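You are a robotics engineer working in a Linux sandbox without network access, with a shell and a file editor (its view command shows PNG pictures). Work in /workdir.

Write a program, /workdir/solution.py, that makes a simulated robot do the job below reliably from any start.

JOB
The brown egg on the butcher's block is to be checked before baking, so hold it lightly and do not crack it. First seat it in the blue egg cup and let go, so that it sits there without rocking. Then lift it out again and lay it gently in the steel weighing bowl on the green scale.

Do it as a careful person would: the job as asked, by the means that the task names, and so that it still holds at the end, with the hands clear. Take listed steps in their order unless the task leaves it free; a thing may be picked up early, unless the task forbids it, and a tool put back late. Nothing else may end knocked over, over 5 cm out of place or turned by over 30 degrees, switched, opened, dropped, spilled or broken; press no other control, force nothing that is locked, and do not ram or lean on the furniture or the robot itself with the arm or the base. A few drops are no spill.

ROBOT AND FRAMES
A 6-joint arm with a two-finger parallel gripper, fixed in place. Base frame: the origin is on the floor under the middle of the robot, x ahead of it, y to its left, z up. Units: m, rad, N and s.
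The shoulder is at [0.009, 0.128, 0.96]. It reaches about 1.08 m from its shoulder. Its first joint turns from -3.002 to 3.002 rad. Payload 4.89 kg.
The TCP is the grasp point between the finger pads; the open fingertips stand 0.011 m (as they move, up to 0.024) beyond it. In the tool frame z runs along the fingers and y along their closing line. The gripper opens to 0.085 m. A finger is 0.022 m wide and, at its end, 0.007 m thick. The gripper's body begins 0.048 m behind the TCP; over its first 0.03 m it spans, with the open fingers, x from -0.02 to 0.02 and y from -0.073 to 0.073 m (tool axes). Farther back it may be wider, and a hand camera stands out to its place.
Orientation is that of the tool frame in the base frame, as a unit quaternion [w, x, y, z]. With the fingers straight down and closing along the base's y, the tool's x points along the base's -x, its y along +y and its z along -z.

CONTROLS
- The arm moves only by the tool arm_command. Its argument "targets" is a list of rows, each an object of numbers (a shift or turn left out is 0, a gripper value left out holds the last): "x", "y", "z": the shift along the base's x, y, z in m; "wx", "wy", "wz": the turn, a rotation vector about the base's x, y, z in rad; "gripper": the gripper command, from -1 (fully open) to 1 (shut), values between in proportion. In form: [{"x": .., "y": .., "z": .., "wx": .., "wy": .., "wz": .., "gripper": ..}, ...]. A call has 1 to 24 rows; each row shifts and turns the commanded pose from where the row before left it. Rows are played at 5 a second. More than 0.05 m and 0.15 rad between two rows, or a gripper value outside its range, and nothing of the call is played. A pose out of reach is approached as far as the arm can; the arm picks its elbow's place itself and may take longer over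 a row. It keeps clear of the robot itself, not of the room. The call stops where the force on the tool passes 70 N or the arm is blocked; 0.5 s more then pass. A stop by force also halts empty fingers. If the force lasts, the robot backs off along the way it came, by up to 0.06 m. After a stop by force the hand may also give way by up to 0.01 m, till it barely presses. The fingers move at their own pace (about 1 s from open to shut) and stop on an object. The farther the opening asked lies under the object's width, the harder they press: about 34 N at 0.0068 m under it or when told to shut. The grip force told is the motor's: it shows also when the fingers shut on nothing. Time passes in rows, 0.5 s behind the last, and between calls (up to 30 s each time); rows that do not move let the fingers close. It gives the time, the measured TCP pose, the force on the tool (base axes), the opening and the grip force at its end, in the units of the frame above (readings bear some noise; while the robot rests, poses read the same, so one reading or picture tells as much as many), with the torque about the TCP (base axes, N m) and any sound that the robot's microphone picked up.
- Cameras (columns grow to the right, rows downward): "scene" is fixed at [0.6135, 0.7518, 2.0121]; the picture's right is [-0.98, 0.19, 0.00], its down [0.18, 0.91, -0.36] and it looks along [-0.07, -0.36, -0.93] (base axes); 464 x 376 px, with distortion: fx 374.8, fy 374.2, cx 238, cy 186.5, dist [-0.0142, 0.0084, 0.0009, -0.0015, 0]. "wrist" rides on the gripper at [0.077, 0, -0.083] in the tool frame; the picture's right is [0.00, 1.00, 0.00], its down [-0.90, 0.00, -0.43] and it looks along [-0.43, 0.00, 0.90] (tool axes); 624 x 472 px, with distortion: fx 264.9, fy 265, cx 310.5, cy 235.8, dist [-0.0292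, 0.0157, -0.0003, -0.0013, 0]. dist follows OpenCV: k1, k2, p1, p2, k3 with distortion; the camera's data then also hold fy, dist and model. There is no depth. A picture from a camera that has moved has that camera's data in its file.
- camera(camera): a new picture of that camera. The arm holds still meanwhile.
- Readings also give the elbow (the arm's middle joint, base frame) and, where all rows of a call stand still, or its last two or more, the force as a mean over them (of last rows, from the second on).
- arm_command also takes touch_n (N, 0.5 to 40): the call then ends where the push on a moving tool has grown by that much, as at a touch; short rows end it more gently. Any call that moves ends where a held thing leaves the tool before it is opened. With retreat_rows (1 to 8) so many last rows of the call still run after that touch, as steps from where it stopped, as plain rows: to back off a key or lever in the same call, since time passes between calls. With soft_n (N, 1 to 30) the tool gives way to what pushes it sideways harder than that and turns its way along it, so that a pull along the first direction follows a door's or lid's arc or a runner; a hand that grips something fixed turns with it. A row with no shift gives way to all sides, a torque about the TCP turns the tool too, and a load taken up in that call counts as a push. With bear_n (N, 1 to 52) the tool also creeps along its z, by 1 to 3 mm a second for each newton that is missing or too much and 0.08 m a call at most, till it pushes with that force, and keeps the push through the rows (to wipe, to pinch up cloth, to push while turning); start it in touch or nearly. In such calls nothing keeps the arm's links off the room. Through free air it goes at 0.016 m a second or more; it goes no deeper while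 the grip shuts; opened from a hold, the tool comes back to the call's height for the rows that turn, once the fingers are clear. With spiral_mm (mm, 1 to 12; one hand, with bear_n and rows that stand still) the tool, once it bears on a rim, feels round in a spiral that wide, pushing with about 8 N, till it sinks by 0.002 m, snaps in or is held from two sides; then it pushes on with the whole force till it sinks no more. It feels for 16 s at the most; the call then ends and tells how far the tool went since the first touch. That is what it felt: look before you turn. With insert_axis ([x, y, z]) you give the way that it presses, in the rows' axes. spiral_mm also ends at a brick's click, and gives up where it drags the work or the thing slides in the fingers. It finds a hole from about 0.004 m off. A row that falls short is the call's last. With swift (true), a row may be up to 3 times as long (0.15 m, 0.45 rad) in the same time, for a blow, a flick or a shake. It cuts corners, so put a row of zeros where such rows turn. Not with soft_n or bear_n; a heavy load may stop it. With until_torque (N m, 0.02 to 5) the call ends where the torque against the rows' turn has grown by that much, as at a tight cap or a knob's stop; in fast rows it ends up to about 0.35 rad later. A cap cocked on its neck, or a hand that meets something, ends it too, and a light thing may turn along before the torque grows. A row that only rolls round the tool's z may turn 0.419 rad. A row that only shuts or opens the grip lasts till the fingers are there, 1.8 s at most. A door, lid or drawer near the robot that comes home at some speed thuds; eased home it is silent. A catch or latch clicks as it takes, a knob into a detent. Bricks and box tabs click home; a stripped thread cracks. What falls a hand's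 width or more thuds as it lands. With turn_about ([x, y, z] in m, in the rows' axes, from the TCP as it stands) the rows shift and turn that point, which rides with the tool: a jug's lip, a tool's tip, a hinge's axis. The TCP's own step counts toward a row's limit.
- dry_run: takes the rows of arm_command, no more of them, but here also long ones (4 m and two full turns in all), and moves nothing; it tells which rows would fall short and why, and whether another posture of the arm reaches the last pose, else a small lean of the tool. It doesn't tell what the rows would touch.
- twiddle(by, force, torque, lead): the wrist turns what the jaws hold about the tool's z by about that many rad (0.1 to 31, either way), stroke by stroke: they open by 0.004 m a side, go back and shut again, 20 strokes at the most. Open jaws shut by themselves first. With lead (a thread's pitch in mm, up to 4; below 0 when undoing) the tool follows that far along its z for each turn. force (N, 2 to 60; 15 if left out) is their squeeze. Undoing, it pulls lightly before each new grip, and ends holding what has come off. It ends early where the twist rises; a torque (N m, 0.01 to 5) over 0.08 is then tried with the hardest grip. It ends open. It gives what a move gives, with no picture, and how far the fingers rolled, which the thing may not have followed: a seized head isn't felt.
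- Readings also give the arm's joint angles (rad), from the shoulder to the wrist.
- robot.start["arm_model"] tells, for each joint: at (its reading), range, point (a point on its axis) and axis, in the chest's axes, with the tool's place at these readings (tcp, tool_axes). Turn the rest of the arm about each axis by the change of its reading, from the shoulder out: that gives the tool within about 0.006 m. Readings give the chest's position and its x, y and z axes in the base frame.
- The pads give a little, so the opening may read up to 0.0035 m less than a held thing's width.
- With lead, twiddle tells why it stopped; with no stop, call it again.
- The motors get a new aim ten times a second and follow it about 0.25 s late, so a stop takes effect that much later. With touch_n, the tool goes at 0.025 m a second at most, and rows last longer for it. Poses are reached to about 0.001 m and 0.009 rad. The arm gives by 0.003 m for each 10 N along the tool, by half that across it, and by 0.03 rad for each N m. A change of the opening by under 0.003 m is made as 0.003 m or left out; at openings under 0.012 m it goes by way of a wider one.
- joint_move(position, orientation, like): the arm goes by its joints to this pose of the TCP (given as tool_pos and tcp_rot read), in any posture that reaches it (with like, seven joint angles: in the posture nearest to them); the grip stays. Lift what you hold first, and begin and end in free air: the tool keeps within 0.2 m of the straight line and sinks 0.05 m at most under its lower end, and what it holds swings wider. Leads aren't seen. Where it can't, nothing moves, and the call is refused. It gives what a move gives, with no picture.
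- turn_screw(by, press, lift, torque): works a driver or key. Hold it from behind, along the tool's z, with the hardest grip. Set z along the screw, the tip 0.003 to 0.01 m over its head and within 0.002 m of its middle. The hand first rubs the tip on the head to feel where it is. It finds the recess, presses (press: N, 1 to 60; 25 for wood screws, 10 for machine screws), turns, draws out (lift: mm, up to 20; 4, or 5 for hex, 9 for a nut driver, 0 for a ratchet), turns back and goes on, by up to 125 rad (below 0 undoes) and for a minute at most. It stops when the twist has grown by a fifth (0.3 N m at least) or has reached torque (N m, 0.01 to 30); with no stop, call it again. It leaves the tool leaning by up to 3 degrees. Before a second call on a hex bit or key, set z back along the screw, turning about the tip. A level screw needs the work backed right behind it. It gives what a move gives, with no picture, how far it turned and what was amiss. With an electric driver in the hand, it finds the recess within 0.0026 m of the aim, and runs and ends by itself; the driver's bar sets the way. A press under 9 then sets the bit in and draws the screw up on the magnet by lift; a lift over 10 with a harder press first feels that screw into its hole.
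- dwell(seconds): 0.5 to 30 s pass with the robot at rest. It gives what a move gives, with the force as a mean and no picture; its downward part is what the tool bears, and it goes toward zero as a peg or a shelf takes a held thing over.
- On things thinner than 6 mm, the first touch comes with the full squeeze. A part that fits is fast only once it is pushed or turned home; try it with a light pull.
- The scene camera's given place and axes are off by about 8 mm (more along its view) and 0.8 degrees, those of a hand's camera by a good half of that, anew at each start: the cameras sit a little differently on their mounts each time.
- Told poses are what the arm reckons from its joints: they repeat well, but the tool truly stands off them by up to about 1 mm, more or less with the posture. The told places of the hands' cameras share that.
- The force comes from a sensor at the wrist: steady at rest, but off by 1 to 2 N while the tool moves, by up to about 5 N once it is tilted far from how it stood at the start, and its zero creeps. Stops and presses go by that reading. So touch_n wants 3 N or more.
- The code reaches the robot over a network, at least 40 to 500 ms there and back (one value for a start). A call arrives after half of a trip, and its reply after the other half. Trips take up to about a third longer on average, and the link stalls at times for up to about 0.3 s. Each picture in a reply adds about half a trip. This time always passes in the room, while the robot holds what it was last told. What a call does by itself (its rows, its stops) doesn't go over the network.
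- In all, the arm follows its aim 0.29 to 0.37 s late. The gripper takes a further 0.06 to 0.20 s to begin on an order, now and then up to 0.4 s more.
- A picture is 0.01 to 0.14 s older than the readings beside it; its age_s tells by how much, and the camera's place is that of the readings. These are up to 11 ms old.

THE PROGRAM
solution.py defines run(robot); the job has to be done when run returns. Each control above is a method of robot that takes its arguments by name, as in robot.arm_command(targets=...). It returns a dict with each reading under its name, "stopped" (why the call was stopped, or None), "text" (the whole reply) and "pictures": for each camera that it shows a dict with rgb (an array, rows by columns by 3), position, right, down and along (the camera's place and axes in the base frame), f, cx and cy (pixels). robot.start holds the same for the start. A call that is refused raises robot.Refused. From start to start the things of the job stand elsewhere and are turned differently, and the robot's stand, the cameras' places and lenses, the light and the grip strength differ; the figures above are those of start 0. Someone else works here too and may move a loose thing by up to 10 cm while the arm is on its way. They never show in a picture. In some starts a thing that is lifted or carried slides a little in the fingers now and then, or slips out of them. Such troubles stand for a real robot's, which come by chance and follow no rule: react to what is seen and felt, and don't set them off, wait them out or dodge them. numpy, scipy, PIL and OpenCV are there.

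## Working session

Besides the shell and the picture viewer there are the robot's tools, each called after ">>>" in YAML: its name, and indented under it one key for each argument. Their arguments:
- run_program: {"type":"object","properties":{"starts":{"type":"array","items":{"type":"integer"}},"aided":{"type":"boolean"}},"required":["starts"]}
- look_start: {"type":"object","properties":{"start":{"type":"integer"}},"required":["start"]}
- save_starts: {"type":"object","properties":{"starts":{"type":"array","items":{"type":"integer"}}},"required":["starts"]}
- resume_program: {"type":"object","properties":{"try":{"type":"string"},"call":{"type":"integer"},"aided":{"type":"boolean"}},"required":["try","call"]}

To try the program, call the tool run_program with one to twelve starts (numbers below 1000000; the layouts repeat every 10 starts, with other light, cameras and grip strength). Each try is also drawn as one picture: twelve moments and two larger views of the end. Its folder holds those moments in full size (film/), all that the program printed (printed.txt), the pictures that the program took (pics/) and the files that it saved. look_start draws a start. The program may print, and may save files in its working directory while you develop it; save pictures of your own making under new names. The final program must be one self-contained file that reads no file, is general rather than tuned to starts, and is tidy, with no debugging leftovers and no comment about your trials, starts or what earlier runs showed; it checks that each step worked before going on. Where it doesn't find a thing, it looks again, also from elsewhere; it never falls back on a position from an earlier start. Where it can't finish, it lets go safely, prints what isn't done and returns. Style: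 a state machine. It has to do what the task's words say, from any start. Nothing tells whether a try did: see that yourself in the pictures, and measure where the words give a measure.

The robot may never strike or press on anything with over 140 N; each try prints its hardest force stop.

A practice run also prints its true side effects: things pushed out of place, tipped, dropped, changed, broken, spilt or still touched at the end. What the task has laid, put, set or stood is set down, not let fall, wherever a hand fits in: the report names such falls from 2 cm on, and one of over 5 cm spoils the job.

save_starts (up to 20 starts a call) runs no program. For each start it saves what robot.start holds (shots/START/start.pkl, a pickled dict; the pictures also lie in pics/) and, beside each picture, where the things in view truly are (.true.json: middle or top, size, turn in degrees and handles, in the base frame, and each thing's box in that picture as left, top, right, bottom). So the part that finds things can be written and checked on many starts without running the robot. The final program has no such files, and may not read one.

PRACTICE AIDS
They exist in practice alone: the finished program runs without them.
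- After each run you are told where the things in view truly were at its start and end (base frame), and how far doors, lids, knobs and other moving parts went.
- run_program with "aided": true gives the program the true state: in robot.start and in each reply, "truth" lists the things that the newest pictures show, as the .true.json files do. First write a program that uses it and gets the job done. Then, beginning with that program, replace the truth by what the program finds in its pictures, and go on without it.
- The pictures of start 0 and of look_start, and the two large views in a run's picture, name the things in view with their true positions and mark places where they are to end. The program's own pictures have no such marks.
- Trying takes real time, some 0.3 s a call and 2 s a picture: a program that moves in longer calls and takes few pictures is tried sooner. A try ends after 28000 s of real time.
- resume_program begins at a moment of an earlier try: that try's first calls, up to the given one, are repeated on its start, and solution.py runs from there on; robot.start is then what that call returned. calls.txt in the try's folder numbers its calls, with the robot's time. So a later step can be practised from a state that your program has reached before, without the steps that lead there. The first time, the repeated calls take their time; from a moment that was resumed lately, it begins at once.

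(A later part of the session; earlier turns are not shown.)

```bash
cd /workdir/dev && sed -n 1,330p part2.py
```

```text
def surest(bodies):
    return bodies[0] if bodies and bodies[0].score > SURE else None


def shows_blue(view, cup):
    """Whether blue shows at the cup's wall and foot, where an egg does not hide them."""
    rays = outline(view, CUP, cup.centre, UP, 48)[0] - cup.centre
    pixels = view.project(cup.centre + rays * np.array([0.7, 0.8, 0.9, 0.97])[:, None, None])
    red, green, blue = sample(view.rgb, pixels)[view.shows(pixels)].astype(float).T
    return np.sum((blue > 1.25 * red + 4) & (blue > 1.05 * green)) > 8


def cluttered(view, points):
    """Which points the view shows before something other than wood, glare or floor; which at all."""
    pixels = view.project(points)
    lightness, warmth, greenness = np.moveaxis(sample(view.tones, pixels), -1, 0)
    wood = (warmth > 0.5) & (np.abs(greenness) < 1.0)
    pale = (lightness > np.median(view.tones[..., 0])) & (warmth > -0.4) & (np.abs(greenness) < 0.5)
    return ~(wood | pale), view.shows(pixels)


# ------------------------------------------------------------------------------------- robot

class Arm:
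    """Moves the tool in straight lines and looks after what the fingers hold."""

    def __init__(self, robot):
        self.robot = robot
        self.reading = robot.start
        self.asked_gap = FULL_GAP
        self.holding = False

    @property
    def axes(self):
        return Rotation.from_quat(np.roll(self.reading['tcp_rot'], -1)).as_matrix()

    @property
    def pose(self):
        x, y, z = self.axes.T
        return Pose(np.array(self.reading['tool_pos']), np.arctan2(y[0], -y[1]),
                    np.arctan2(x[2], -z[2]))

    @property
    def gap(self):
        return self.reading['finger_gap']

    def wait(self, seconds):
        self.reading = self.robot.dwell(seconds=seconds)

    def set_gap(self, gap, rest=1):
        self.asked_gap = gap
        self.reading = self.robot.arm_command(
            targets=[{'gripper': float(1 - 2 * gap / FULL_GAP)}] + [{}] * rest)

    def feels_egg(self):
        return self.reading['gripper_force'] > 2 and 0.028 < self.gap < EGG_WIDTH + 0.003

    def mind_hold(self):
        """An egg that slides out shows its narrower part to the pads, so follow it in."""
        if self.feels_egg() and self.gap - self.asked_gap < 0.0016:
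            self.set_gap(self.asked_gap - 0.003)
        if not self.feels_egg():
            self.holding = False
            raise Trouble('the egg has left the fingers')

    def follow(self, way, **options):
        """Go through the poses; false if something stopped the arm."""
        longest = 5 if self.holding and not options else 23
        for part in np.array_split(np.arange(len(way)), -(-len(way) // longest)):
            rows, position, axes = [], self.pose.position, self.axes
            for pose in (way[i] for i in part):
                turn = Rotation.from_matrix(pose.axes @ axes.T).as_rotvec()
                values = np.append(pose.position - position, turn).tolist()
                rows.append(dict(zip(('x', 'y', 'z', 'wx', 'wy', 'wz'), values)))
                position, axes = pose.position, pose.axes
            self.reading = self.robot.arm_command(targets=rows + [{}], **options)
            stopped = self.reading['stopped']
            if self.holding:
                self.mind_hold()
            if stopped or np.linalg.norm(self.pose.position - position) > 0.01:
                return False
        return True

    def move(self, goal, step=0.03):
        if not self.follow(self.pose.way_to(goal, step)):
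            raise Trouble(f'the arm fell short ({self.reading["stopped"]})')

    def settle(self, goal):
        """Move, then take out what is left of the arm's lag."""
        self.move(goal, step=0.015)
        self.move(goal)

    def feel_to(self, goal, step):
        """Move until the goal or a touch; true if it touched."""
        return not self.follow(self.pose.way_to(goal, step), touch_n=TOUCH)

    def rise(self, height):
        self.move(self.pose.shifted(UP * height), step=0.012)

    def travel(self, goal, height):
        """Cross to the goal no lower than a height; large turns are made at the hub."""
        start, end = self.pose.raised_to(height), goal.raised_to(height)
        stops = [start, end, goal]
        large_turn = abs(end.unwound - start.unwound) > np.radians(100)
        if large_turn or not all(pose.reachable() for pose in start.way_to(end)):
            stops[1:1] = [start.at(hub(start.position[2])), end.at(hub(end.position[2]))]
        for stop in stops:
            if len(self.pose.way_to(stop, step=0.003, turn=0.02)) > 1:
                self.move(stop)


def hub(z, turn=0.0, radius=HUB_RADIUS):
    return at_height(SHOULDER + radius * level(HUB_BEARING + turn), z)


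class Eye:
    """The wrist camera."""

    def __init__(self, robot, arm):
        self.robot, self.arm = robot, arm
        self.mount = np.zeros(6)
        self.recent = deque(maxlen=12)
        view = View(robot.start['pictures']['wrist'])
        self.place = arm.axes.T @ (view.place - arm.pose.position)
        self.axes = arm.axes.T @ view.axes

    def look(self):
        """A new view, with the gripper's own parts blanked out."""
        view = View(self.robot.camera(camera='wrist')['pictures']['wrist'], self.mount)
        half = self.arm.gap / 2
        tip = 0.024 - 0.013 * (self.arm.gap / FULL_GAP) ** 2.5
        for box in (((-0.012, 0.012), (half - 0.0005, half + 0.009), (tip - 0.04, tip + 0.001)),
                    ((-0.02, 0.02), (half - 0.008, half + 0.02), (-0.05, tip - 0.04)),
                    ((-0.02, 0.02), (0.03, half + 0.035), (-0.075, -0.04)),
                    ((-0.02, 0.04), (0.0, 0.07), (-0.08, -0.07))):
            for side in (1, -1):
                corners = np.array(list(itertools.product(*box))) * [1, side, 1]
                view.hide(self.arm.pose.position + corners @ self.arm.axes.T)
        self.recent.append(view)
        return view

    def aimed(self, pose, point, upward=0.0):
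        """The pose, shifted level till the point shows at an angle over the picture's middle."""
        ray = pose.axes @ self.axes @ [0, -np.sin(upward), np.cos(upward)]
        camera = pose.position + pose.axes @ self.place
        return pose.shifted(point - camera - ray * (point[2] - camera[2]) / ray[2])

    def clutter(self, points):
        """Which points may lie in or over something, by the two newest views that show them."""
        blocked = np.ones(points.shape[:-1], bool)
        asked = np.zeros(points.shape[:-1], int)
        for view in reversed(self.recent):
            foreign, shown = cluttered(view, points)
            shown &= asked < 2
            blocked &= foreign | ~shown
            asked += shown
        return blocked & (asked > 0)


# ---------------------------------------------------------------------------------- planning

TILTS = np.radians(np.arange(-40, 46, 5))
TURNS = EASY_TURN + np.radians(np.arange(-10, 340, 10))
HAND_POINTS = np.array(
    [[0, side * y, z] for side in (1, -1) for y, z in ((0.035, 0.018), (0.05, 0.01), (0.075, -0.05))]
    + [[x, y, -0.08] for x in (-0.05, 0.08, 0.11) for y in (-0.04, 0.0, 0.04)])


def usable(pose):
    return pose.reachable() and pose.shifted(UP * (HOVER + 0.015)).reachable()


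def upright_tilt(axis):
    """The tilt that stands an egg upright, given its axis in the tool frame."""
    return np.arctan2(axis[0], -axis[2])


def grip_point(tilt):
    """Where the egg's widest part should be, in the tool frame, to meet the cup at this tilt.

    It lies as deep between the pads as their lowest corners, at the cup's rim, allow.
    """
    from_side = PAD_HALF_WIDTH - min(0.005, 0.017 * abs(tilt))
    from_tip = (SEAT_HEIGHT - EGG_WAIST - 0.001 - from_side * abs(np.sin(tilt))) / np.cos(tilt)
    return np.array([-np.sign(tilt) * (PAD_HALF_WIDTH - from_side), 0, FINGERTIP - from_tip])


def gripping(egg, pose, point):
    """The pose, moved so that the egg's widest part is at a point of the tool frame."""
    return pose.at(egg.centre - EGG_WAIST * egg.axis - pose.axes @ point)


def placing(held, pose, centre):
    """The pose, moved so that the held egg's middle is at a centre."""
    return pose.at(centre - pose.axes @ held.centre)


# ----------------------------------------------------------------------------------- the job

class Job:
    """The state machine: each state does one step, checks it and returns the next state."""

    MOST_VISITS = 8

    def __init__(self, robot):
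        self.robot = robot
        self.arm = Arm(robot)
        self.eye = Eye(robot, self.arm)
        self.table = None        # the block's height
        self.overview = []       # the newest views of the whole block
        self.gauge_views = []    # the views that the camera is calibrated by
        self.cup = self.bowl = self.egg = None
        self.held = None         # the egg in the tool frame
        self.seatings = 0
        self.seated = self.laid = False

    def run(self):
        visits = Counter()
        state = self.survey
        while state and visits[state.__name__] < self.MOST_VISITS:
            visits[state.__name__] += 1
            try:
                state = state()
            except (Trouble, self.robot.Refused) as trouble:
                print(f'{state.__name__}: {trouble}')
                state = self.recover
        self.finish()

    # States.

    def survey(self):
        self.look_over_block(FIRST_LOOKS if not self.gauge_views else OTHER_LOOKS)
        self.gauge(self.overview)
        return self.find_bowl

    def find_bowl(self):
        scene = View(self.robot.camera(camera='scene')['pictures']['scene'])
        guesses = [bowl.centre for bowl in search_bowls(scene, self.table)[:1]]
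        guesses += [hub(SURVEY_HEIGHT - 0.1, turn, 0.75) for turn in (0.4, 0.8, -0.4, -0.8)]
        for guess in guesses:
            for _ in range(3):
                place = at_height(guess, SURVEY_HEIGHT + 0.04) - 0.19 * level(bearing(guess))
                self.arm.travel(Pose(place, bearing(guess) + EASY_TURN, np.radians(45)), place[2])
                bowl = surest(search_bowls(self.eye.look(), self.table))
                if not bowl:
                    break
                if apart(bowl.centre, guess) < 0.06:
                    self.bowl = bowl
                    self.arm.travel(self.arm.pose.at(hub(SURVEY_HEIGHT)), SURVEY_HEIGHT)
                    return self.find_cup
                guess = bowl.centre
        raise Trouble('the bowl is not to be seen')

    def find_cup(self):
        self.cup = self.find(search_cups, self.cup)
        if not self.cup:
            raise Trouble('the blue cup is not to be seen')
        return self.find_egg

    def find_egg(self):
        self.egg = self.find(search_eggs, self.egg)
        if not self.egg:
            raise Trouble('the egg is not to be seen')
        return self.check_seat if self.is_cupped(self.egg) else self.pick_up

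    def pick_up(self):
        arm, cupped = self.arm, self.is_cupped(self.egg)
        stance, point, onward = self.plan_grip()
        arm.set_gap(WIDE_GAP, rest=0)
        for _ in range(4):
            hover = gripping(self.egg, stance, point).shifted(UP * HOVER)
            arm.travel(hover, hover.position[2])
            if self.watch_egg(0.006) < 0.004:
                break
        clearance = 0.004 * UP * cupped
        grasp = gripping(self.egg, stance, point)
        arm.settle(grasp.shifted(UP * (HOVER - 0.01)))
        if arm.feel_to(grasp.shifted(clearance), step=0.005):
            raise Trouble('the fingers met something on the way down')
        self.watch_egg(0.002)
        grasp = gripping(self.egg, stance, point)
        arm.settle(grasp.shifted(clearance))
        arm.set_gap(NEAR_GAP)
        if cupped:
            on_rim = arm.feel_to(grasp.shifted(-0.004 * UP), step=0.0007)
            arm.move(arm.pose.shifted(0.001 * UP) if on_rim else grasp)
        arm.set_gap(HOLD_GAP, rest=2)
        if not arm.feels_egg():
            raise Trouble('the fingers did not close on the egg')
        self.held = Body(arm.axes.T @ (self.egg.centre - arm.pose.position),
                         arm.axes.T @ self.egg.axis)
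        arm.holding, self.overview = True, []
        arm.rise(max(0.045, self.table + CARRY_HEIGHT - self.egg.centre[2]))
        return onward

    def turn_egg(self):
        """Lay the egg down with its blunt end outward, so that it can be stood upright."""
        self.put_down(EASY_TURN + (np.pi if self.held.axis[0] > 0 else 0))
        return self.find_egg

    def seat(self):
        arm = self.arm
        stance = self.sight_cup()
        seat = placing(self.held, stance, self.cup.centre + UP * SEAT_HEIGHT)
        arm.settle(seat.shifted(UP * 0.028))
        view = self.eye.look()
        self.measure_hold(view)
        view.hide(outline(view, EGG, self.egg.centre, self.egg.axis, 24)[0])
        if not shows_blue(view, self.cup):
            raise Trouble('the cup is no longer under the egg')
        seat = placing(self.held, stance, self.cup.centre + UP * SEAT_HEIGHT)
        arm.settle(seat.shifted(UP * 0.024))
        self.lower_to(seat)
        self.let_go()
        self.seatings += 1
        arm.rise(HOVER)
        return self.check_seat

    def check_seat(self):
        """The egg has to sit in the blue cup by itself, upright and still."""
        self.egg = Body(at_height(self.egg.centre, self.table + CUP_HEIGHT + SEAT_HEIGHT),
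                        self.egg.axis)
        self.watch_egg(0.006)
        for _ in range(6):
            self.arm.wait(1.5)
            if self.watch_egg(0.002) < 0.0008:
                break
        else:
```

```bash
cd /workdir/dev && sed -n 331,800p part2.py; cat build.sh; cat harness.py
```

```text
            raise Trouble('the egg keeps rocking')
        self.cup = Body(at_height(self.egg.centre, self.table + CUP_HEIGHT))
        if not shows_blue(self.eye.recent[-1], self.cup):
            raise Trouble('the egg is not in the blue cup')
        crooked = lean(self.egg.axis) > np.radians(15)
        self.seated = self.seated or not crooked or self.seatings >= 3
        return self.pick_up

    def lay(self):
        arm = self.arm
        stance = Pose(self.bowl.centre, bearing(self.bowl.centre) + EASY_TURN, LAY_TILT)
        ahead = level(stance.heading)
        over = placing(self.held, stance, self.bowl.centre + 0.075 * UP - 0.05 * ahead)
        if apart(arm.pose.position, self.bowl.centre) > 0.15:
            outside = self.bowl.centre + 0.32 * unit(hub(self.bowl.centre[2]) - self.bowl.centre)
            arm.travel(over.at(at_height(outside, over.position[2])), arm.pose.position[2])
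        arm.travel(over, over.position[2])
        view = self.eye.look()
        self.measure_hold(view)
        bowl = refine([view], BOWL, self.bowl, np.diag([0.005, 0.005, 0.003]))
        if bowl.score < SURE:
            self.bowl = surest(search_bowls(view, self.table)) or self.bowl
            raise Trouble('the bowl is not where it was')
        self.bowl = bowl
        # Let go, the egg rolls back onto its side; it is set down that far beyond the middle.
        axis = stance.axes @ self.held.axis
        roll = 0.02 * (EGG_LIES_AT - lean(axis)) * -np.sign(axis @ ahead)
        rest = bowl.centre + (egg_height(axis) - BOWL_DEPTH) * UP + np.clip(roll, -0.025, 0.025) * ahead
        down = placing(self.held, stance, rest)
        if arm.feel_to(down.shifted(0.025 * UP), step=0.005):
            raise Trouble('the hand met something over the bowl')
        self.lower_to(down)
        self.let_go()
        arm.move(down.shifted(0.11 * UP - 0.04 * ahead), step=0.015)
        return self.check_bowl

    def check_bowl(self):
        """The egg has to lie still on the bowl's floor."""
        floor = self.bowl.centre - BOWL_DEPTH * UP
        before = None
        for attempt in range(8):
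            self.arm.wait(1.5)
            egg = surest(search_eggs([self.eye.look()], floor, 0.06))
            if egg and before and apart(egg.centre, before.centre) < 0.002:
                self.laid = True
                return None
            if not egg:
                pose = Pose(self.bowl.centre + 0.08 * UP, self.arm.pose.heading, LOOK_TILT)
                self.arm.move(self.eye.aimed(pose, floor, 0.2 * (attempt % 3)))
            before = egg
        self.arm.travel(self.arm.pose.at(hub(SURVEY_HEIGHT)), SURVEY_HEIGHT)
        self.egg = None
        return self.find_egg

    def recover(self):
        """Get clear of things and take up the job at the step that is due."""
        arm = self.arm
        over_bowl = self.bowl and apart(arm.pose.position, self.bowl.centre) < 0.15
        if not arm.holding:
            arm.set_gap(WIDE_GAP)
        if self.table is not None:
            top = self.bowl.centre[2] + 0.08 if over_bowl else self.table + CARRY_HEIGHT + 0.015
            arm.move(arm.pose.raised_to(top), step=0.012)
        if self.table is None:
            return self.survey
        if not self.bowl:
            return self.find_bowl
        if not self.cup:
            return self.find_cup
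        if arm.holding:
            return self.lay if self.seated else self.seat
        return self.check_bowl if over_bowl and self.seated else self.find_egg

    def finish(self):
        """Leave the egg safe and the hand clear, and tell what is not done."""
        arm = self.arm
        try:
            if arm.holding:
                self.put_down(EASY_TURN)
            arm.travel(Pose(hub(SURVEY_HEIGHT), HUB_BEARING + EASY_TURN, LOOK_TILT),
                       min(arm.pose.position[2] + 0.05, SURVEY_HEIGHT))
        except (Trouble, self.robot.Refused) as trouble:
            print(f'finish: {trouble}')
        if self.laid:
            print('Done: the egg sat still in the blue cup and now lies in the weighing bowl.')
        elif self.seated:
            print('Not done: the egg sat in the blue cup, but was not seen to lie in the bowl.')
        else:
            print('Not done: the egg was neither seated in the blue cup nor laid in the bowl.')

    # Looking.

    def gauge(self, views):
        """Calibrate the camera and the block's height anew with more views."""
        self.gauge_views += views
        self.eye.mount, self.table = calibrate(self.gauge_views)
        for view in self.eye.recent:
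            view.remount(self.eye.mount)

    def look_over_block(self, looks):
        self.overview = []
        for turn, radius, heading, tilt in looks:
            place = hub(SURVEY_HEIGHT, np.radians(turn), radius)
            pose = Pose(place, bearing(place) + np.radians(heading), np.radians(tilt))
            self.arm.travel(pose, min(self.arm.pose.position[2] + 0.05, SURVEY_HEIGHT))
            self.overview.append(self.eye.look())

    def find(self, search, last_seen):
        """Look for a thing where it was last seen, then all over the block, from ever new places."""
        found = last_seen and self.look_closely(search, last_seen.centre)
        for looks in (None, OTHER_LOOKS, FIRST_LOOKS):
            if found:
                break
            if looks:
                self.look_over_block(looks)
            tried = []
            for guess in search(self.overview, hub(self.table, 0, 0.7), 0.5) if self.overview else []:
                fresh = all(apart(guess.centre, other) > 0.05 for other in tried)
                if fresh and len(tried) < 3 and guess.score > 0.45 and not found:
                    tried.append(guess.centre)
                    found = self.look_closely(search, guess.centre)
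        return found

    def look_closely(self, search, point):
        """The thing, if a close view of the point's surroundings shows it."""
        for _ in range(3):
            pose = Pose(at_height(point, self.table + 0.14), bearing(point) + EASY_TURN, LOOK_TILT)
            pose = self.eye.aimed(pose, at_height(point, self.table + 0.03))
            if not pose.reachable() or self.crowding([pose])[0] > 5:
                return None
            self.arm.travel(pose, pose.position[2])
            view = self.eye.look()
            if len(self.gauge_views) < 7:
                self.gauge([view])
            found = surest(search([view], at_height(point, self.table), 0.14))
            if not found or apart(found.centre, point) < 0.03:
                return found
            point = found.centre
        return found

    def is_cupped(self, egg):
        return egg.centre[2] > self.table + CUP_HEIGHT - 0.003

    def watch_egg(self, leeway):
        """Measure the free egg anew from where the hand is; returns how far it has shifted."""
        cupped = self.is_cupped(self.egg)
        standing = not cupped and lean(self.egg.axis) < 0.5
        height = CUP_HEIGHT + SEAT_HEIGHT if cupped else egg_height(UP if standing else self.egg.axis)
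        expected = Body(at_height(self.egg.centre, self.table + height),
                        UP if standing else self.egg.axis)
        egg = refine([self.eye.look()], EGG, expected, np.diag([leeway, leeway, 0.0003]),
                     swing=0 if standing else 0.05,
                     above=self.table + CUP_HEIGHT + 0.001 if cupped else -np.inf)
        if egg.score < SURE - 0.1:
            raise Trouble('the egg is not where it was')
        shift, self.egg = apart(egg.centre, self.egg.centre), egg
        return shift

    def measure_hold(self, view):
        """Measure where the egg sits between the fingers; it may have slid."""
        axes, position = self.arm.axes, self.arm.pose.position
        self.egg = Body(position + axes @ self.held.centre, axes @ self.held.axis)
        egg = refine([view], EGG, self.egg, (axes * [0.003, 0.001, 0.006]).T, swing=0.02)
        if egg.score > SURE:
            self.egg = egg
            self.held = Body(axes.T @ (egg.centre - position), axes.T @ egg.axis)

    def sight_cup(self):
        """Find the cup past the held egg, and return the stance to seat the egg in."""
        asides = [(0.0, 0.0), (0.06, 0.0), (0.06, 0.25), (0.14, -0.25), (0.14, 0.3), (0.14, 0.0)]
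        for higher, sideways in asides:
            stance = self.plan_seat()
            middle = at_height(self.cup.centre, self.table + CARRY_HEIGHT + higher)
            pose = self.eye.aimed(placing(self.held, stance, middle), self.cup.centre, 0.32)
            pose = pose.shifted(stance.axes[:, 1] * sideways * 0.3 - level(stance.heading) * higher / 2)
            if not pose.reachable():
                continue
            self.arm.travel(pose, min(pose.position[2], self.arm.pose.position[2] + 0.03))
            view = self.eye.look()
            self.measure_hold(view)
            cup = surest(search_cups([view], at_height(self.cup.centre, self.table), 0.14))
            if cup:
                near, self.cup = not higher and apart(cup.centre, self.cup.centre) < 0.015, cup
                if near:
                    return stance
                if len(asides) < 10:
                    asides.insert(asides.index((higher, sideways)) + 1, (0.0, 0.0))
        raise Trouble('the blue cup is not to be seen')

    # Choosing how to hold the hand.

    def crowding(self, poses):
        """For each pose, a cost for the hand's nearness to other things and to the bowl."""
        points = np.array([pose.position + HAND_POINTS @ pose.axes.T for pose in poses])
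        spine = np.array([pose.position - np.outer([0, 0.08, 0.16, 0.24, 0.3], pose.axes[:, 2])
                          for pose in poses])
        room = apart(spine, self.bowl.centre).min(1) - BOWL_RADIUS
        return 3 * self.eye.clutter(points).mean(1) + 200 * np.maximum(0.085 - room, 0)

    def cheapest(self, options):
        """The best of (cost, pose, ...) options, by reach, crowding and the turn it takes."""
        options = [option for option in options if usable(option[1])]
        if not options:
            raise Trouble('the place is out of reach')
        costs = self.crowding([option[1] for option in options])
        costs += [cost + 0.12 * abs(pose.unwound - bearing(pose.position) - EASY_TURN)
                  for cost, pose, *_ in options]
        return options[costs.argmin()][1:]

    def plan_grip(self):
        """The stance for taking the egg, its place between the pads, and the state to follow."""
        egg, cupped = self.egg, self.is_cupped(self.egg)
        if lean(egg.axis) > np.radians(15 if cupped else 30):
            along = np.arctan2(egg.axis[1], egg.axis[0])
            headings = [along, along + np.pi]
        else:
            headings, egg = bearing(egg.centre) + TURNS, Body(egg.centre)
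        seat = self.cup.centre + UP * (SEAT_HEIGHT + 0.012)
        seat_tilts = np.array([tilt for tilt in TILTS if any(
            usable(Pose(seat, bearing(seat) + turn, tilt)) for turn in TURNS)] or [0.0])
        options = []
        for heading, tilt in itertools.product(headings, TILTS[TILTS > -0.36]):
            stance = Pose(egg.centre, heading, tilt)
            wanted = upright_tilt(stance.axes.T @ egg.axis)
            seat_tilt = seat_tilts[np.abs(seat_tilts - wanted).argmin()]
            point, onward = grip_point(tilt), self.lay
            if self.seated:
                cost = abs(tilt)
            elif abs(seat_tilt - wanted) < np.radians(25) or cupped:
                cost, onward = abs(seat_tilt) + 4 * abs(seat_tilt - wanted), self.seat
                point = point if cupped else grip_point(seat_tilt)
            else:
                cost, onward = 5 + abs(tilt), self.turn_egg
            options.append((cost, gripping(egg, stance, point), point, onward))
        return self.cheapest(options)

    def plan_seat(self):
        seat, wanted = self.cup.centre + UP * SEAT_HEIGHT, upright_tilt(self.held.axis)
        return self.cheapest(
            (4 * abs(tilt - wanted), placing(self.held, Pose(seat, bearing(seat) + turn, tilt), seat))
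            for turn, tilt in itertools.product(TURNS, TILTS))[0]

    # Setting down.

    def lower_to(self, pose):
        """Lower the egg until it is borne, which has to be about at the pose."""
        arm = self.arm
        arm.feel_to(pose.shifted(0.006 * UP), step=0.004)
        for _ in range(3):
            if not arm.feel_to(pose.shifted(-0.012 * UP), step=0.001):
                raise Trouble('nothing bore the egg')
            if arm.pose.position[2] < pose.position[2] + 0.006:
                self.egg = Body(arm.pose.position + arm.axes @ self.held.centre,
                                arm.axes @ self.held.axis)
                return
            arm.move(arm.pose.shifted(0.002 * UP))
        raise Trouble('the egg met something too early')

    def let_go(self):
        self.arm.holding = False
        self.arm.set_gap(0.047, rest=4)
        self.arm.set_gap(WIDE_GAP)

    def put_down(self, turn):
        """Lay the egg on a clear part of the block, at a heading less its bearing."""
        arm = self.arm
        spots = patch(hub(self.table, 0, 0.7), 0.16, 0.02)
        surroundings = spots[:, None] + patch(0, 0.09, 0.015)
        costs = self.eye.clutter(surroundings).mean(1) + 0.2 * apart(spots, hub(0, 0, 0.7))
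        spot = spots[np.argmin(costs + (apart(spots, self.cup.centre) < 0.12))]
        tilt = upright_tilt(self.held.axis) - EGG_LIES_AT * np.sign(self.held.axis[0])
        stance = Pose(spot, bearing(spot) + turn, np.clip(tilt, -0.3, LAY_TILT))
        down = placing(self.held, stance, spot + UP * egg_height(stance.axes @ self.held.axis))
        if apart(arm.pose.position, self.bowl.centre) < 0.3:
            arm.travel(arm.pose.at(hub(arm.pose.position[2])), arm.pose.position[2])
        arm.travel(down.shifted(0.03 * UP), down.position[2] + 0.08)
        self.measure_hold(self.eye.look())
        self.lower_to(placing(self.held, stance, down.position + stance.axes @ self.held.centre))
        self.let_go()
        arm.rise(0.08)


def run(robot):
    Job(robot).run()
#!/bin/bash
cd /workdir/dev; cat part1.py part2.py > main.py
if [ -z "$1" ]; then cp main.py ../solution.py; else cat main.py harness.py ${2} > ../solution.py; fi
python3 -m pyflakes main.py 2>/dev/null; python3 -c "import ast;ast.parse(open('/workdir/solution.py').read())"; wc -l ../solution.py


# ---- development harness (not part of the final program)
import sys, pickle, time as _time
_LOG=[]; _S={}
class _Proxy:
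    def __init__(s,r): s._r=r; s.start=r.start; s.Refused=r.Refused; _LOG.append(('start',{},r.start)); s._note(r.start)
    def _note(s,rep):
        for t in rep.get('truth') or []:
            if t['name']=='egg': _S['egg']=np.array(t['centre']); _S['tilt']=t['tilt']
            if t['name']=='scale bowl': _S['bowl']=np.array(t['top'])+[0,0,.068]
            if t['name']=='egg cup' and t['yaw']!=90.0: _S['cup']=np.array(t['centre'])+[0,0,.024]
        if 'tool_pos' in rep: _S['rep']=rep
    def __getattr__(s,n):
        f=getattr(s._r,n)
        def g(**k):
            rep=f(**k); s._note(rep)
            _LOG.append((n,k,rep if n=='camera' else {a:b for a,b in rep.items() if a!='pictures'}))
            if n!='camera':
                w,x,y,z=rep['tcp_rot']; A=Rotation.from_quat([x,y,z,w]).as_matrix()
                gp=[r['gripper'] for r in k.get('targets',[]) if 'gripper' in r]
                print('   %d'%(len(_LOG)-1),n[:3],len(k.get('targets',[])),'T' if 'touch_n' in k else '','W%.1f'%((1-gp[0])*42.5) if gp else '','t',rep['time'],rep['tool_pos'],'h%.0f t%.0f'%(np.degrees(np.arctan2(A[0,1],-A[1,1])),np.degrees(np.arctan2(A[2,0],-A[2,2]))),'F',rep['wrist_force'],rep['finger_gap'],rep['gripper_force'],
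                      'in',(A.T@(_S['egg']-rep['tool_pos'])*1000).round() if 'egg' in _S else '',_S.get('tilt'),(rep['stopped'] or '')[:60])
            else: print('   %d'%(len(_LOG)-1),'pic',k['camera'])
            return rep
        return g
def _mm(b,k):
    if b is None: return 'None'
    return '%s[%s sc%.2f lean%.0f]'%(k,((b.centre-_S[k])*1000).round(1) if k in _S else b.centre.round(4),b.score,np.degrees(lean(b.axis)))
def _wrap(name):
    f=getattr(Job,name)
    def g(self,*a,**k):
        if name in _STATES: print('==',name)
        try: return f(self,*a,**k)
        finally: print(' >',name,'table',self.table and round(self.table,4),_mm(self.egg,'egg'),_mm(self.cup,'cup'),_mm(self.bowl,'bowl') if name in('find_bowl','lay') else '','held',self.held and (self.held.centre*1000).round(1),'true egg',_S.get('egg'),_S.get('tilt'))
    g.__name__=name; setattr(Job,name,g)
_STATES='survey find_bowl find_cup find_egg pick_up turn_egg seat check_seat lay check_bowl recover finish'.split()
for _n in _STATES+['watch_egg','measure_hold','sight_cup']: _wrap(_n)
def run(robot):
    out=sys.stdout; sys.stdout=open('out.txt','w',buffering=1); np.set_printoptions(suppress=True)
    _LOG.clear(); _S.clear()
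    try:
        job=Job(_Proxy(robot))
        if '_prelude' in globals(): _prelude(job)
        job.run()
        if 'egg' in _S: print('OFFSET',((_S['egg']-_S['bowl'])*1000).round())
    except Exception:
        import traceback; traceback.print_exc(file=sys.stdout); traceback.print_exc(file=out)
    finally: pickle.dump(_LOG,open('log2.pkl','wb')); sys.stdout=out
```

```bash
cd /workdir && ls runs | tail -8; cut -c1-210 runs/010_start25/out.txt
```

```text
009_start41
009_start42
009_start43
009_start44
009_start47
010_start20
010_start25
010_start41
== survey
   1 arm 16   t 4.0 [0.6531, 0.1835, 1.3178] h180 t0 F [-1.1, 0.4, 0.2] 0.0853 0.0 in [-228.  143.  369.] 0 
   2 arm 4   t 5.8 [0.6518, 0.1836, 1.2899] h-163 t5 F [-0.5, 0.3, 0.7] 0.0853 0.1 in [-288.   69.  318.] 0 
   3 arm 4   t 7.4 [0.6997, 0.198, 1.2893] h-163 t5 F [-0.7, 0.8, -0.7] 0.0853 0.1 in [-238.   71.  322.] 0 
 > survey table None None None  held None true egg [0.88  0.326 0.948] 0
survey: the arm fell short (None)
== recover
   4 arm 2  W62.0 t 9.2 [0.6992, 0.1977, 1.2893] h-163 t5 F [-1.0, 0.3, -0.4] 0.0624 0.1 in [-239.   70.  322.] 0 
 > recover table None None None  held None true egg [0.88  0.326 0.948] 0
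== survey
   5 arm 3   t 10.9 [0.6521, 0.1828, 1.2902] h-163 t5 F [-0.4, 0.3, -0.4] 0.0624 0.0 in [-288.   68.  319.] 0 
   6 arm 4   t 12.8 [0.6997, 0.1982, 1.2889] h-163 t5 F [-0.2, -0.4, 0.4] 0.0624 0.2 in [-238.   67.  323.] 0 
 > survey table None None None  held None true egg [0.88  0.326 0.948] 0
survey: the arm fell short (None)
== recover
   7 arm 2  W62.0 t 14.2 [0.6995, 0.1981, 1.289] h-163 t5 F [0.0, -0.2, 0.6] 0.0624 0.0 in [-238.   67.  323.] 0 
 > recover table None None None  held None true egg [0.88  0.326 0.948] 0
== survey
   8 arm 3   t 15.8 [0.6529, 0.1835, 1.2901] h-163 t5 F [-0.4, -0.5, -0.8] 0.0624 0.0 in [-287.   70.  319.] 0 
   9 arm 3   t 17.3 [0.6998, 0.1982, 1.2892] h-163 t5 F [-0.1, 0.2, 0.2] 0.0624 0.2 in [-236.   70.  324.] 0 
 > survey table None None None  held None true egg [0.88  0.326 0.948] 0
survey: the arm fell short (None)
== recover
   10 arm 2  W62.0 t 18.7 [0.6995, 0.1982, 1.2892] h-163 t5 F [-0.3, 0.2, 0.1] 0.0624 0.0 in [-236.   69.  324.] 0 
 > recover table None None None  held None true egg [0.88  0.326 0.948] 0
== survey
   11 arm 3   t 20.2 [0.6531, 0.1829, 1.29] h-163 t5 F [-0.8, 0.1, -0.3] 0.0624 0.1 in [-285.   70.  321.] 0 
   12 arm 3   t 21.6 [0.6994, 0.1981, 1.2886] h-163 t5 F [-0.1, 0.5, 0.0] 0.0624 0.1 in [-239.   70.  321.] 0 
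 > survey table None None None  held None true egg [0.88  0.326 0.948] 0
survey: the arm fell short (None)
== recover
   13 arm 2  W62.0 t 23.0 [0.699, 0.1978, 1.2884] h-163 t5 F [-0.8, 0.5, 0.2] 0.0624 0.0 in [-240.   70.  320.] 0 
 > recover table None None None  held None true egg [0.88  0.326 0.948] 0
== survey
   14 arm 3   t 24.6 [0.6518, 0.1828, 1.2909] h-162 t5 F [-0.7, 0.0, -0.8] 0.0624 0.2 in [-289.   67.  319.] 0 
   15 arm 4   t 26.2 [0.7001, 0.1983, 1.2891] h-163 t5 F [-1.0, -0.2, 0.5] 0.0624 0.0 in [-237.   69.  323.] 0 
   16 arm 2   t 27.4 [0.701, 0.1981, 1.2882] h-163 t5 F [-0.8, -0.5, 0.7] 0.0624 0.2 in [-236.   69.  322.] 0 
   17 pic wrist
   18 arm 3   t 29.6 [0.6522, 0.1834, 1.2898] h-163 t5 F [-1.2, 0.0, -0.1] 0.0624 0.1 in [-286.   72.  319.] 0 
   19 arm 14   t 33.4 [0.6528, 0.1835, 1.2903] h113 t25 F [0.4, 0.4, 0.7] 0.0624 0.0 in [-107.  265.  328.] 0 
   20 arm 5   t 35.6 [0.7126, 0.0938, 1.2888] h113 t25 F [1.4, 0.1, 0.9] 0.0624 0.1 in [-11. 244. 372.] 0 
   21 pic wrist
   22 arm 5   t 38.3 [0.6529, 0.1834, 1.2908] h113 t25 F [0.8, -1.1, -0.2] 0.0624 0.0 in [-107.  265.  328.] 0 
   23 arm 15   t 42.3 [0.6528, 0.1836, 1.2893] h23 t40 F [0.8, 0.3, -1.1] 0.0624 0.0 in [-15. -41. 432.] 0 
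   24 arm 5   t 44.2 [0.6539, 0.0852, 1.2902] h23 t40 F [0.5, 0.2, -0.7] 0.0624 0.1 in [  13. -130.  457.] 0 
   25 pic wrist
   26 arm 7   t 47.2 [0.6258, 0.2544, 1.2907] h39 t38 F [1.1, -1.3, -0.6] 0.0624 0.1 in [-22. 101. 420.] 0 
   27 pic wrist
 > survey table 0.9199 None None  held None true egg [0.88  0.326 0.948] 0
== find_bowl
   28 pic scene
   29 arm 3   t 51.6 [0.6258, 0.254, 1.3293] h39 t38 F [1.6, -0.6, -1.0] 0.0624 0.0 in [-44. 106. 449.] 0 
   30 arm 13   t 55.2 [0.3793, 0.4977, 1.3306] h69 t45 F [2.7, 0.0, -0.2] 0.0624 0.0 in [-262.  528.  283.] 0 
   31 pic wrist
   32 arm 15   t 68.2 [0.6525, 0.1823, 1.2899] h69 t45 F [2.0, -0.6, 0.0] 0.0624 0.1 in [-89. 163. 394.] 0 
 > find_bowl table 0.9199 None None bowl[[-0.6 -0.7 -0.4] sc0.81 lean0] held None true egg [0.88  0.326 0.948] 0
== find_cup
   33 arm 14   t 72.5 [0.9112, 0.0669, 1.0594] h17 t40 F [0.0, -0.1, -0.4] 0.0624 0.0 in [ -35. -257.  116.] 0 
   34 pic wrist
 > find_cup table 0.9198 None cup[[-0.2 -1.2 -0.7] sc0.93 lean0]  held None true egg [0.88  0.326 0.948] 0
== find_egg
   35 arm 9   t 82.4 [0.8277, 0.2906, 1.0612] h34 t40 F [1.6, -0.4, -0.4] 0.0624 0.1 in [-24.  -1. 127.] 0 
   36 pic wrist
 > find_egg table 0.9194 egg[[ 0.4 -0.3 -0.1] sc0.77 lean1] cup[[-0.2 -1.2 -0.7] sc0.93 lean0]  held None true egg [0.88  0.326 0.948] 0
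== pick_up
   37 arm 1  W62.0 t 86.1 [0.8278, 0.2904, 1.0612] h34 t40 F [1.7, 0.0, -0.4] 0.0624 0.0 in [-24.  -1. 127.] 0 
   38 arm 4   t 87.9 [0.8804, 0.3255, 1.0156] h34 t20 F [0.1, -0.8, -0.7] 0.0624 0.1 in [-23.  -1.  64.] 0 
   39 pic wrist
 > watch_egg table 0.9194 egg[[ 0.7 -0.2  0.1] sc0.90 lean0] cup[[-0.2 -1.2 -0.7] sc0.93 lean0]  held None true egg [0.88  0.326 0.948] 0
   40 arm 2   t 90.0 [0.8802, 0.3254, 1.0058] h33 t20 F [0.1, 0.4, 0.1] 0.0624 0.1 in [-20.  -1.  54.] 0 
   41 arm 2   t 91.3 [0.8803, 0.3253, 1.0057] h34 t20 F [-0.1, 0.1, 0.0] 0.0624 0.1 in [-20.  -1.  54.] 0 
   42 arm 10 T  t 94.3 [0.8801, 0.3254, 0.9611] h34 t20 F [1.2, 0.2, 0.1] 0.0624 0.1 in [-4. -1. 12.] 0 
   43 pic wrist
 > watch_egg table 0.9194 egg[[ 0.7 -0.5  0.4] sc0.89 lean0] cup[[-0.2 -1.2 -0.7] sc0.93 lean0]  held None true egg [0.88  0.326 0.948] 0
   44 arm 2   t 96.4 [0.8801, 0.3244, 0.9611] h33 t20 F [0.7, -0.3, 0.1] 0.0624 0.1 in [-4. -1. 13.] 0 
   45 arm 2   t 97.8 [0.8802, 0.3254, 0.9615] h34 t20 F [0.0, -0.1, -0.4] 0.0624 0.1 in [-4. -1. 13.] 0 
   46 arm 2  W45.0 t 99.6 [0.8802, 0.3254, 0.9615] h34 t20 F [0.2, 0.0, -0.1] 0.0452 0.1 in [-4. -1. 13.] 0 
   47 arm 3  W39.0 t 101.6 [0.8802, 0.3254, 0.9616] h34 t20 F [0.2, -0.4, -0.1] 0.0429 19.3 in [-4. -1. 13.] 1 
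   48 arm 4   t 103.4 [0.8799, 0.3256, 0.997] h34 t20 F [-0.5, 0.3, -0.4] 0.0429 19.0 in [-4. -0. 12.] 1 
   49 arm 4   t 105.2 [0.8803, 0.3258, 1.0326] h34 t20 F [0.3, -0.4, -0.8] 0.0429 19.0 in [-4. -0. 12.] 1 
 > pick_up table 0.9194 egg[[  0.7  -0.5 -71.6] sc0.89 lean0] cup[[-0.2 -1.2 -0.7] sc0.93 lean0]  held [-4.   0.2 12.6] true egg [0.88  0.326 1.02 ] 1
== seat
   50 arm 6   t 107.4 [0.8901, 0.1856, 1.0325] h30 t20 F [0.0, -0.3, -0.9] 0.0424 18.1 in [-5. -0. 11.] 2 
   51 arm 6   t 109.8 [0.8975, 0.0467, 1.0324] h28 t20 F [0.2, -0.1, -0.9] 0.0421 17.2 in [-5. -0. 10.] 3 
   52 pic wrist
 > measure_hold table 0.9194 egg[[ 1.1 -0.4 -0.2] sc0.86 lean1] cup[[-0.2 -1.2 -0.7] sc0.93 lean0]  held [-4.8  0.8 10.6] true egg [0.896 0.046 1.021] 3
 > sight_cup table 0.9194 egg[[ 1.1 -0.4 -0.2] sc0.86 lean1] cup[[ 0.3 -0.7 -1.2] sc0.93 lean0]  held [-4.8  0.8 10.6] true egg [0.896 0.046 1.021] 3
   53 arm 4   t 112.3 [0.9348, 0.0672, 1.0256] h27 t20 F [-0.1, -0.1, -0.7] 0.0421 17.6 in [-6.  0. 10.] 3 
   54 arm 4   t 114.1 [0.9717, 0.086, 1.019] h28 t20 F [-0.2, 0.3, -0.4] 0.0421 16.6 in [-6.  0. 11.] 3 
   55 arm 2   t 115.5 [0.9716, 0.0859, 1.0187] h27 t20 F [0.4, 0.6, -0.1] 0.0421 17.5 in [-6.  0. 10.] 3 
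   56 pic wrist
 > measure_hold table 0.9194 egg[[ 1.2 -0.3 -0.1] sc0.79 lean2] cup[[ 0.3 -0.7 -1.2] sc0.93 lean0]  held [-4.9  0.9 10.8] true egg [0.97  0.085 1.007] 3
   57 arm 2   t 117.4 [0.9725, 0.0869, 1.0141] h27 t20 F [-0.2, 0.0, -0.4] 0.0421 16.9 in [-5.  0. 10.] 3 
   58 arm 2   t 118.8 [0.9714, 0.087, 1.0151] h27 t20 F [0.5, -0.7, -0.9] 0.0421 17.3 in [-6.  0. 11.] 3 
   59 arm 6 T  t 121.0 [0.9715, 0.0863, 0.996] h28 t20 F [-0.2, 0.3, -0.4] 0.0421 17.3 in [-6.  0. 11.] 3 
   60 arm 19 T  t 123.4 [0.9721, 0.0863, 0.9917] h28 t20 F [0.7, 0.5, 0.3] 0.0421 17.4 in [-6. -1. 10.] 3 stopped in row 8: the force on the tool changed by as much a
   61 arm 5  W47.0 t 125.6 [0.9721, 0.0862, 0.9917] h28 t20 F [0.7, 0.1, -0.2] 0.0476 0.1 in [-5. -0. 12.] 4 
   62 arm 2  W62.0 t 127.3 [0.9721, 0.0862, 0.9917] h28 t20 F [0.3, 0.0, -0.5] 0.0629 0.1 in [-5. -0. 12.] 4 
   63 arm 6   t 129.6 [0.9718, 0.0863, 1.0468] h28 t20 F [0.4, 0.8, -0.4] 0.0629 0.1 in [-24.  -1.  63.] 4 
 > seat table 0.9194 egg[[ 0.6 -0.9  0.9] sc0.00 lean1] cup[[ 1.3 -0.7 -1.2] sc0.93 lean0]  held [-4.9  0.9 10.8] true egg [0.971 0.086 0.979] 4
== check_seat
   64 pic wrist
 > watch_egg table 0.9194 egg[[ 0.2 -0.7  0.5] sc0.87 lean1] cup[[ 1.3 -0.7 -1.2] sc0.93 lean0]  held [-4.9  0.9 10.8] true egg [0.971 0.086 0.979] 4
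   65 dwe 0   t 132.7 [0.9717, 0.0863, 1.0468] h28 t20 F [0.5, 0.9, -0.3] 0.0629 0.1 in [-24.  -1.  63.] 4 
   66 pic wrist
 > watch_egg table 0.9194 egg[[ 0.2 -0.7  0.5] sc0.87 lean1] cup[[ 1.3 -0.7 -1.2] sc0.93 lean0]  held [-4.9  0.9 10.8] true egg [0.971 0.086 0.979] 4
 > check_seat table 0.9194 egg[[ 0.2 -0.7  0.5] sc0.87 lean1] cup[[ 1.2 -0.7 -0.6] sc0.00 lean0]  held [-4.9  0.9 10.8] true egg [0.971 0.086 0.979] 4
== pick_up
   67 arm 1  W62.0 t 134.7 [0.9717, 0.0863, 1.0468] h28 t20 F [0.4, 0.7, -0.2] 0.0629 0.0 in [-24.  -1.  63.] 4 
   68 pic wrist
 > watch_egg table 0.9194 egg[[ 0.2 -0.6  0.5] sc0.87 lean1] cup[[ 1.2 -0.7 -0.6] sc0.00 lean0]  held [-4.9  0.9 10.8] true egg [0.971 0.086 0.979] 4
   69 arm 2   t 136.7 [0.9705, 0.085, 1.0376] h27 t20 F [1.0, 0.1, 0.0] 0.0629 0.0 in [-19.  -1.  55.] 4 
   70 arm 2   t 138.2 [0.9705, 0.085, 1.0374] h27 t20 F [1.0, 0.2, -0.2] 0.0629 0.1 in [-19.  -1.  55.] 4 
   71 arm 10 T  t 141.1 [0.9714, 0.0852, 0.9958] h28 t20 F [0.0, 0.3, 0.2] 0.0629 0.0 in [-6. -1. 16.] 4 
   72 pic wrist
 > watch_egg table 0.9194 egg[[ 0.5 -0.4  0.3] sc0.86 lean2] cup[[ 1.2 -0.7 -0.6] sc0.00 lean0]  held [-4.9  0.9 10.8] true egg [0.971 0.086 0.979] 4
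   73 arm 2   t 143.1 [0.9706, 0.085, 0.997] h27 t20 F [0.5, -0.1, 0.3] 0.0629 0.1 in [-5. -1. 17.] 4 
   74 arm 2   t 144.5 [0.9714, 0.0855, 0.9953] h28 t20 F [-0.1, 0.1, 0.4] 0.0629 0.1 in [-6. -1. 15.] 4 
   75 arm 2  W45.0 t 146.3 [0.9714, 0.0855, 0.9955] h28 t20 F [0.0, 0.2, -0.1] 0.0447 0.0 in [-6. -1. 15.] 4 
   76 arm 12 T  t 149.3 [0.9716, 0.0853, 0.9913] h27 t20 F [0.1, 0.4, 0.7] 0.0447 0.3 in [-4. -1. 11.] 5 stopped in row 10: the force on the tool changed by as much 
   77 arm 2   t 150.7 [0.9717, 0.0853, 0.9923] h27 t20 F [0.4, 0.2, -0.3] 0.0447 0.0 in [-5. -1. 12.] 5 
   78 arm 3  W39.0 t 152.7 [0.9717, 0.0854, 0.9924] h27 t20 F [0.3, 0.6, -0.2] 0.0424 17.1 in [-5.  0. 12.] 5 
   79 arm 5   t 154.7 [0.9713, 0.0853, 1.037] h27 t20 F [-0.6, -0.6, -0.9] 0.0424 17.4 in [-5.  0. 12.] 5 
 > pick_up table 0.9194 egg[[  0.5   0.6 -44.7] sc0.86 lean2] cup[[ 0.2  0.3 -0.6] sc0.00 lean0]  held [-4.5 -0.3 12.2] true egg [0.971 0.085 1.024] 5
== lay
   80 arm 6   t 156.8 [0.8699, 0.1592, 1.1049] h38 t25 F [0.9, 0.0, -0.3] 0.0424 17.6 in [-5. -1. 12.] 5 
   81 arm 6   t 159.0 [0.7678, 0.2321, 1.1732] h50 t30 F [0.8, 0.1, -0.7] 0.0424 17.3 in [-5. -0. 13.] 8 
   82 arm 6   t 161.2 [0.6667, 0.3059, 1.24] h61 t36 F [1.8, 0.0, 0.4] 0.0416 16.4 in [-5. -1. 14.] 14 
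   83 arm 5   t 163.2 [0.5856, 0.3639, 1.2954] h70 t40 F [1.8, -0.2, -0.7] 0.0416 16.1 in [-5. -0. 14.] 18 
   84 arm 6   t 166.1 [0.5214, 0.4887, 1.2948] h70 t40 F [1.9, -0.1, -0.3] 0.0411 16.8 in [-6.  0. 14.] 17 
   85 arm 6   t 168.3 [0.456, 0.613, 1.294] h70 t40 F [1.7, -0.5, -0.2] 0.0411 16.7 in [-6. -0. 13.] 17 
   86 pic wrist
 > measure_hold table 0.9194 egg[[ 0.9 -0.5 -1.8] sc0.79 lean19] cup[[ 0.2  0.3 -0.6] sc0.00 lean0]  held [-7.   0.6 14.6] true egg [0.457 0.617 1.28 ] 17
   87 arm 24 T  t 174.7 [0.4815, 0.6845, 1.2096] h70 t40 F [2.3, -0.5, 0.0] 0.0411 17.5 in [-6. -0. 14.] 17 
   88 arm 7 T  t 177.2 [0.4818, 0.6837, 1.1885] h70 t40 F [0.9, 0.1, 0.0] 0.0411 16.7 in [-6. -0. 14.] 17 
   89 arm 19 T  t 180.2 [0.4817, 0.6836, 1.1813] h70 t40 F [2.0, 0.5, 2.1] 0.0411 17.0 in [-6. -0. 14.] 17 stopped in row 10: the force on the tool changed by as much 
   90 arm 5  W47.0 t 182.3 [0.4816, 0.6836, 1.1812] h70 t40 F [1.6, 0.4, 0.5] 0.0468 0.0 in [-10.  -4.  10.] 30 
   91 arm 2  W62.0 t 184.1 [0.4816, 0.6836, 1.1813] h70 t40 F [1.5, 0.2, 0.6] 0.0619 0.0 in [-28.  -9.   1.] 76 
   92 arm 9   t 186.9 [0.468, 0.6462, 1.2919] h70 t40 F [1.5, 0.0, -0.2] 0.0619 0.1 in [-73. -25. 113.] 107 
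 > lay table 0.9194 egg[[34.7 16.1  6.6] sc0.00 lean19] cup[[ 0.2  0.3 -0.6] sc0.00 lean0] bowl[[ 0.3 -1.  -0.9] sc0.79 lean0] held [-7.   0.6 14.6] true egg [0.449 0.671 1.159] 107
== check_bowl
   93 dwe 0   t 189.3 [0.468, 0.6462, 1.2919] h70 t40 F [1.3, -0.3, -0.2] 0.0619 0.1 in [-73. -25. 113.] 107 
   94 pic wrist
   95 dwe 0   t 192.8 [0.468, 0.6462, 1.2919] h70 t40 F [1.4, -0.1, -0.5] 0.0619 0.1 in [-73. -25. 113.] 107 
   96 pic wrist
 > check_bowl table 0.9194 egg[[34.7 16.1  6.6] sc0.00 lean19] cup[[ 0.2  0.3 -0.6] sc0.00 lean0]  held [-7.   0.6 14.6] true egg [0.449 0.671 1.159] 107
== finish
   97 arm 18   t 198.6 [0.6517, 0.1839, 1.2905] h29 t40 F [1.0, 0.4, -0.4] 0.0619 0.1 in [ -40. -525.  136.] 107 
Done: the egg sat still in the blue cup and now lies in the weighing bowl.
 > finish table 0.9194 egg[[34.7 16.1  6.6] sc0.00 lean19] cup[[ 0.2  0.3 -0.6] sc0.00 lean0]  held [-7.   0.6 14.6] true egg [0.449 0.671 1.159] 107
OFFSET [-26.   6. -49.]
```

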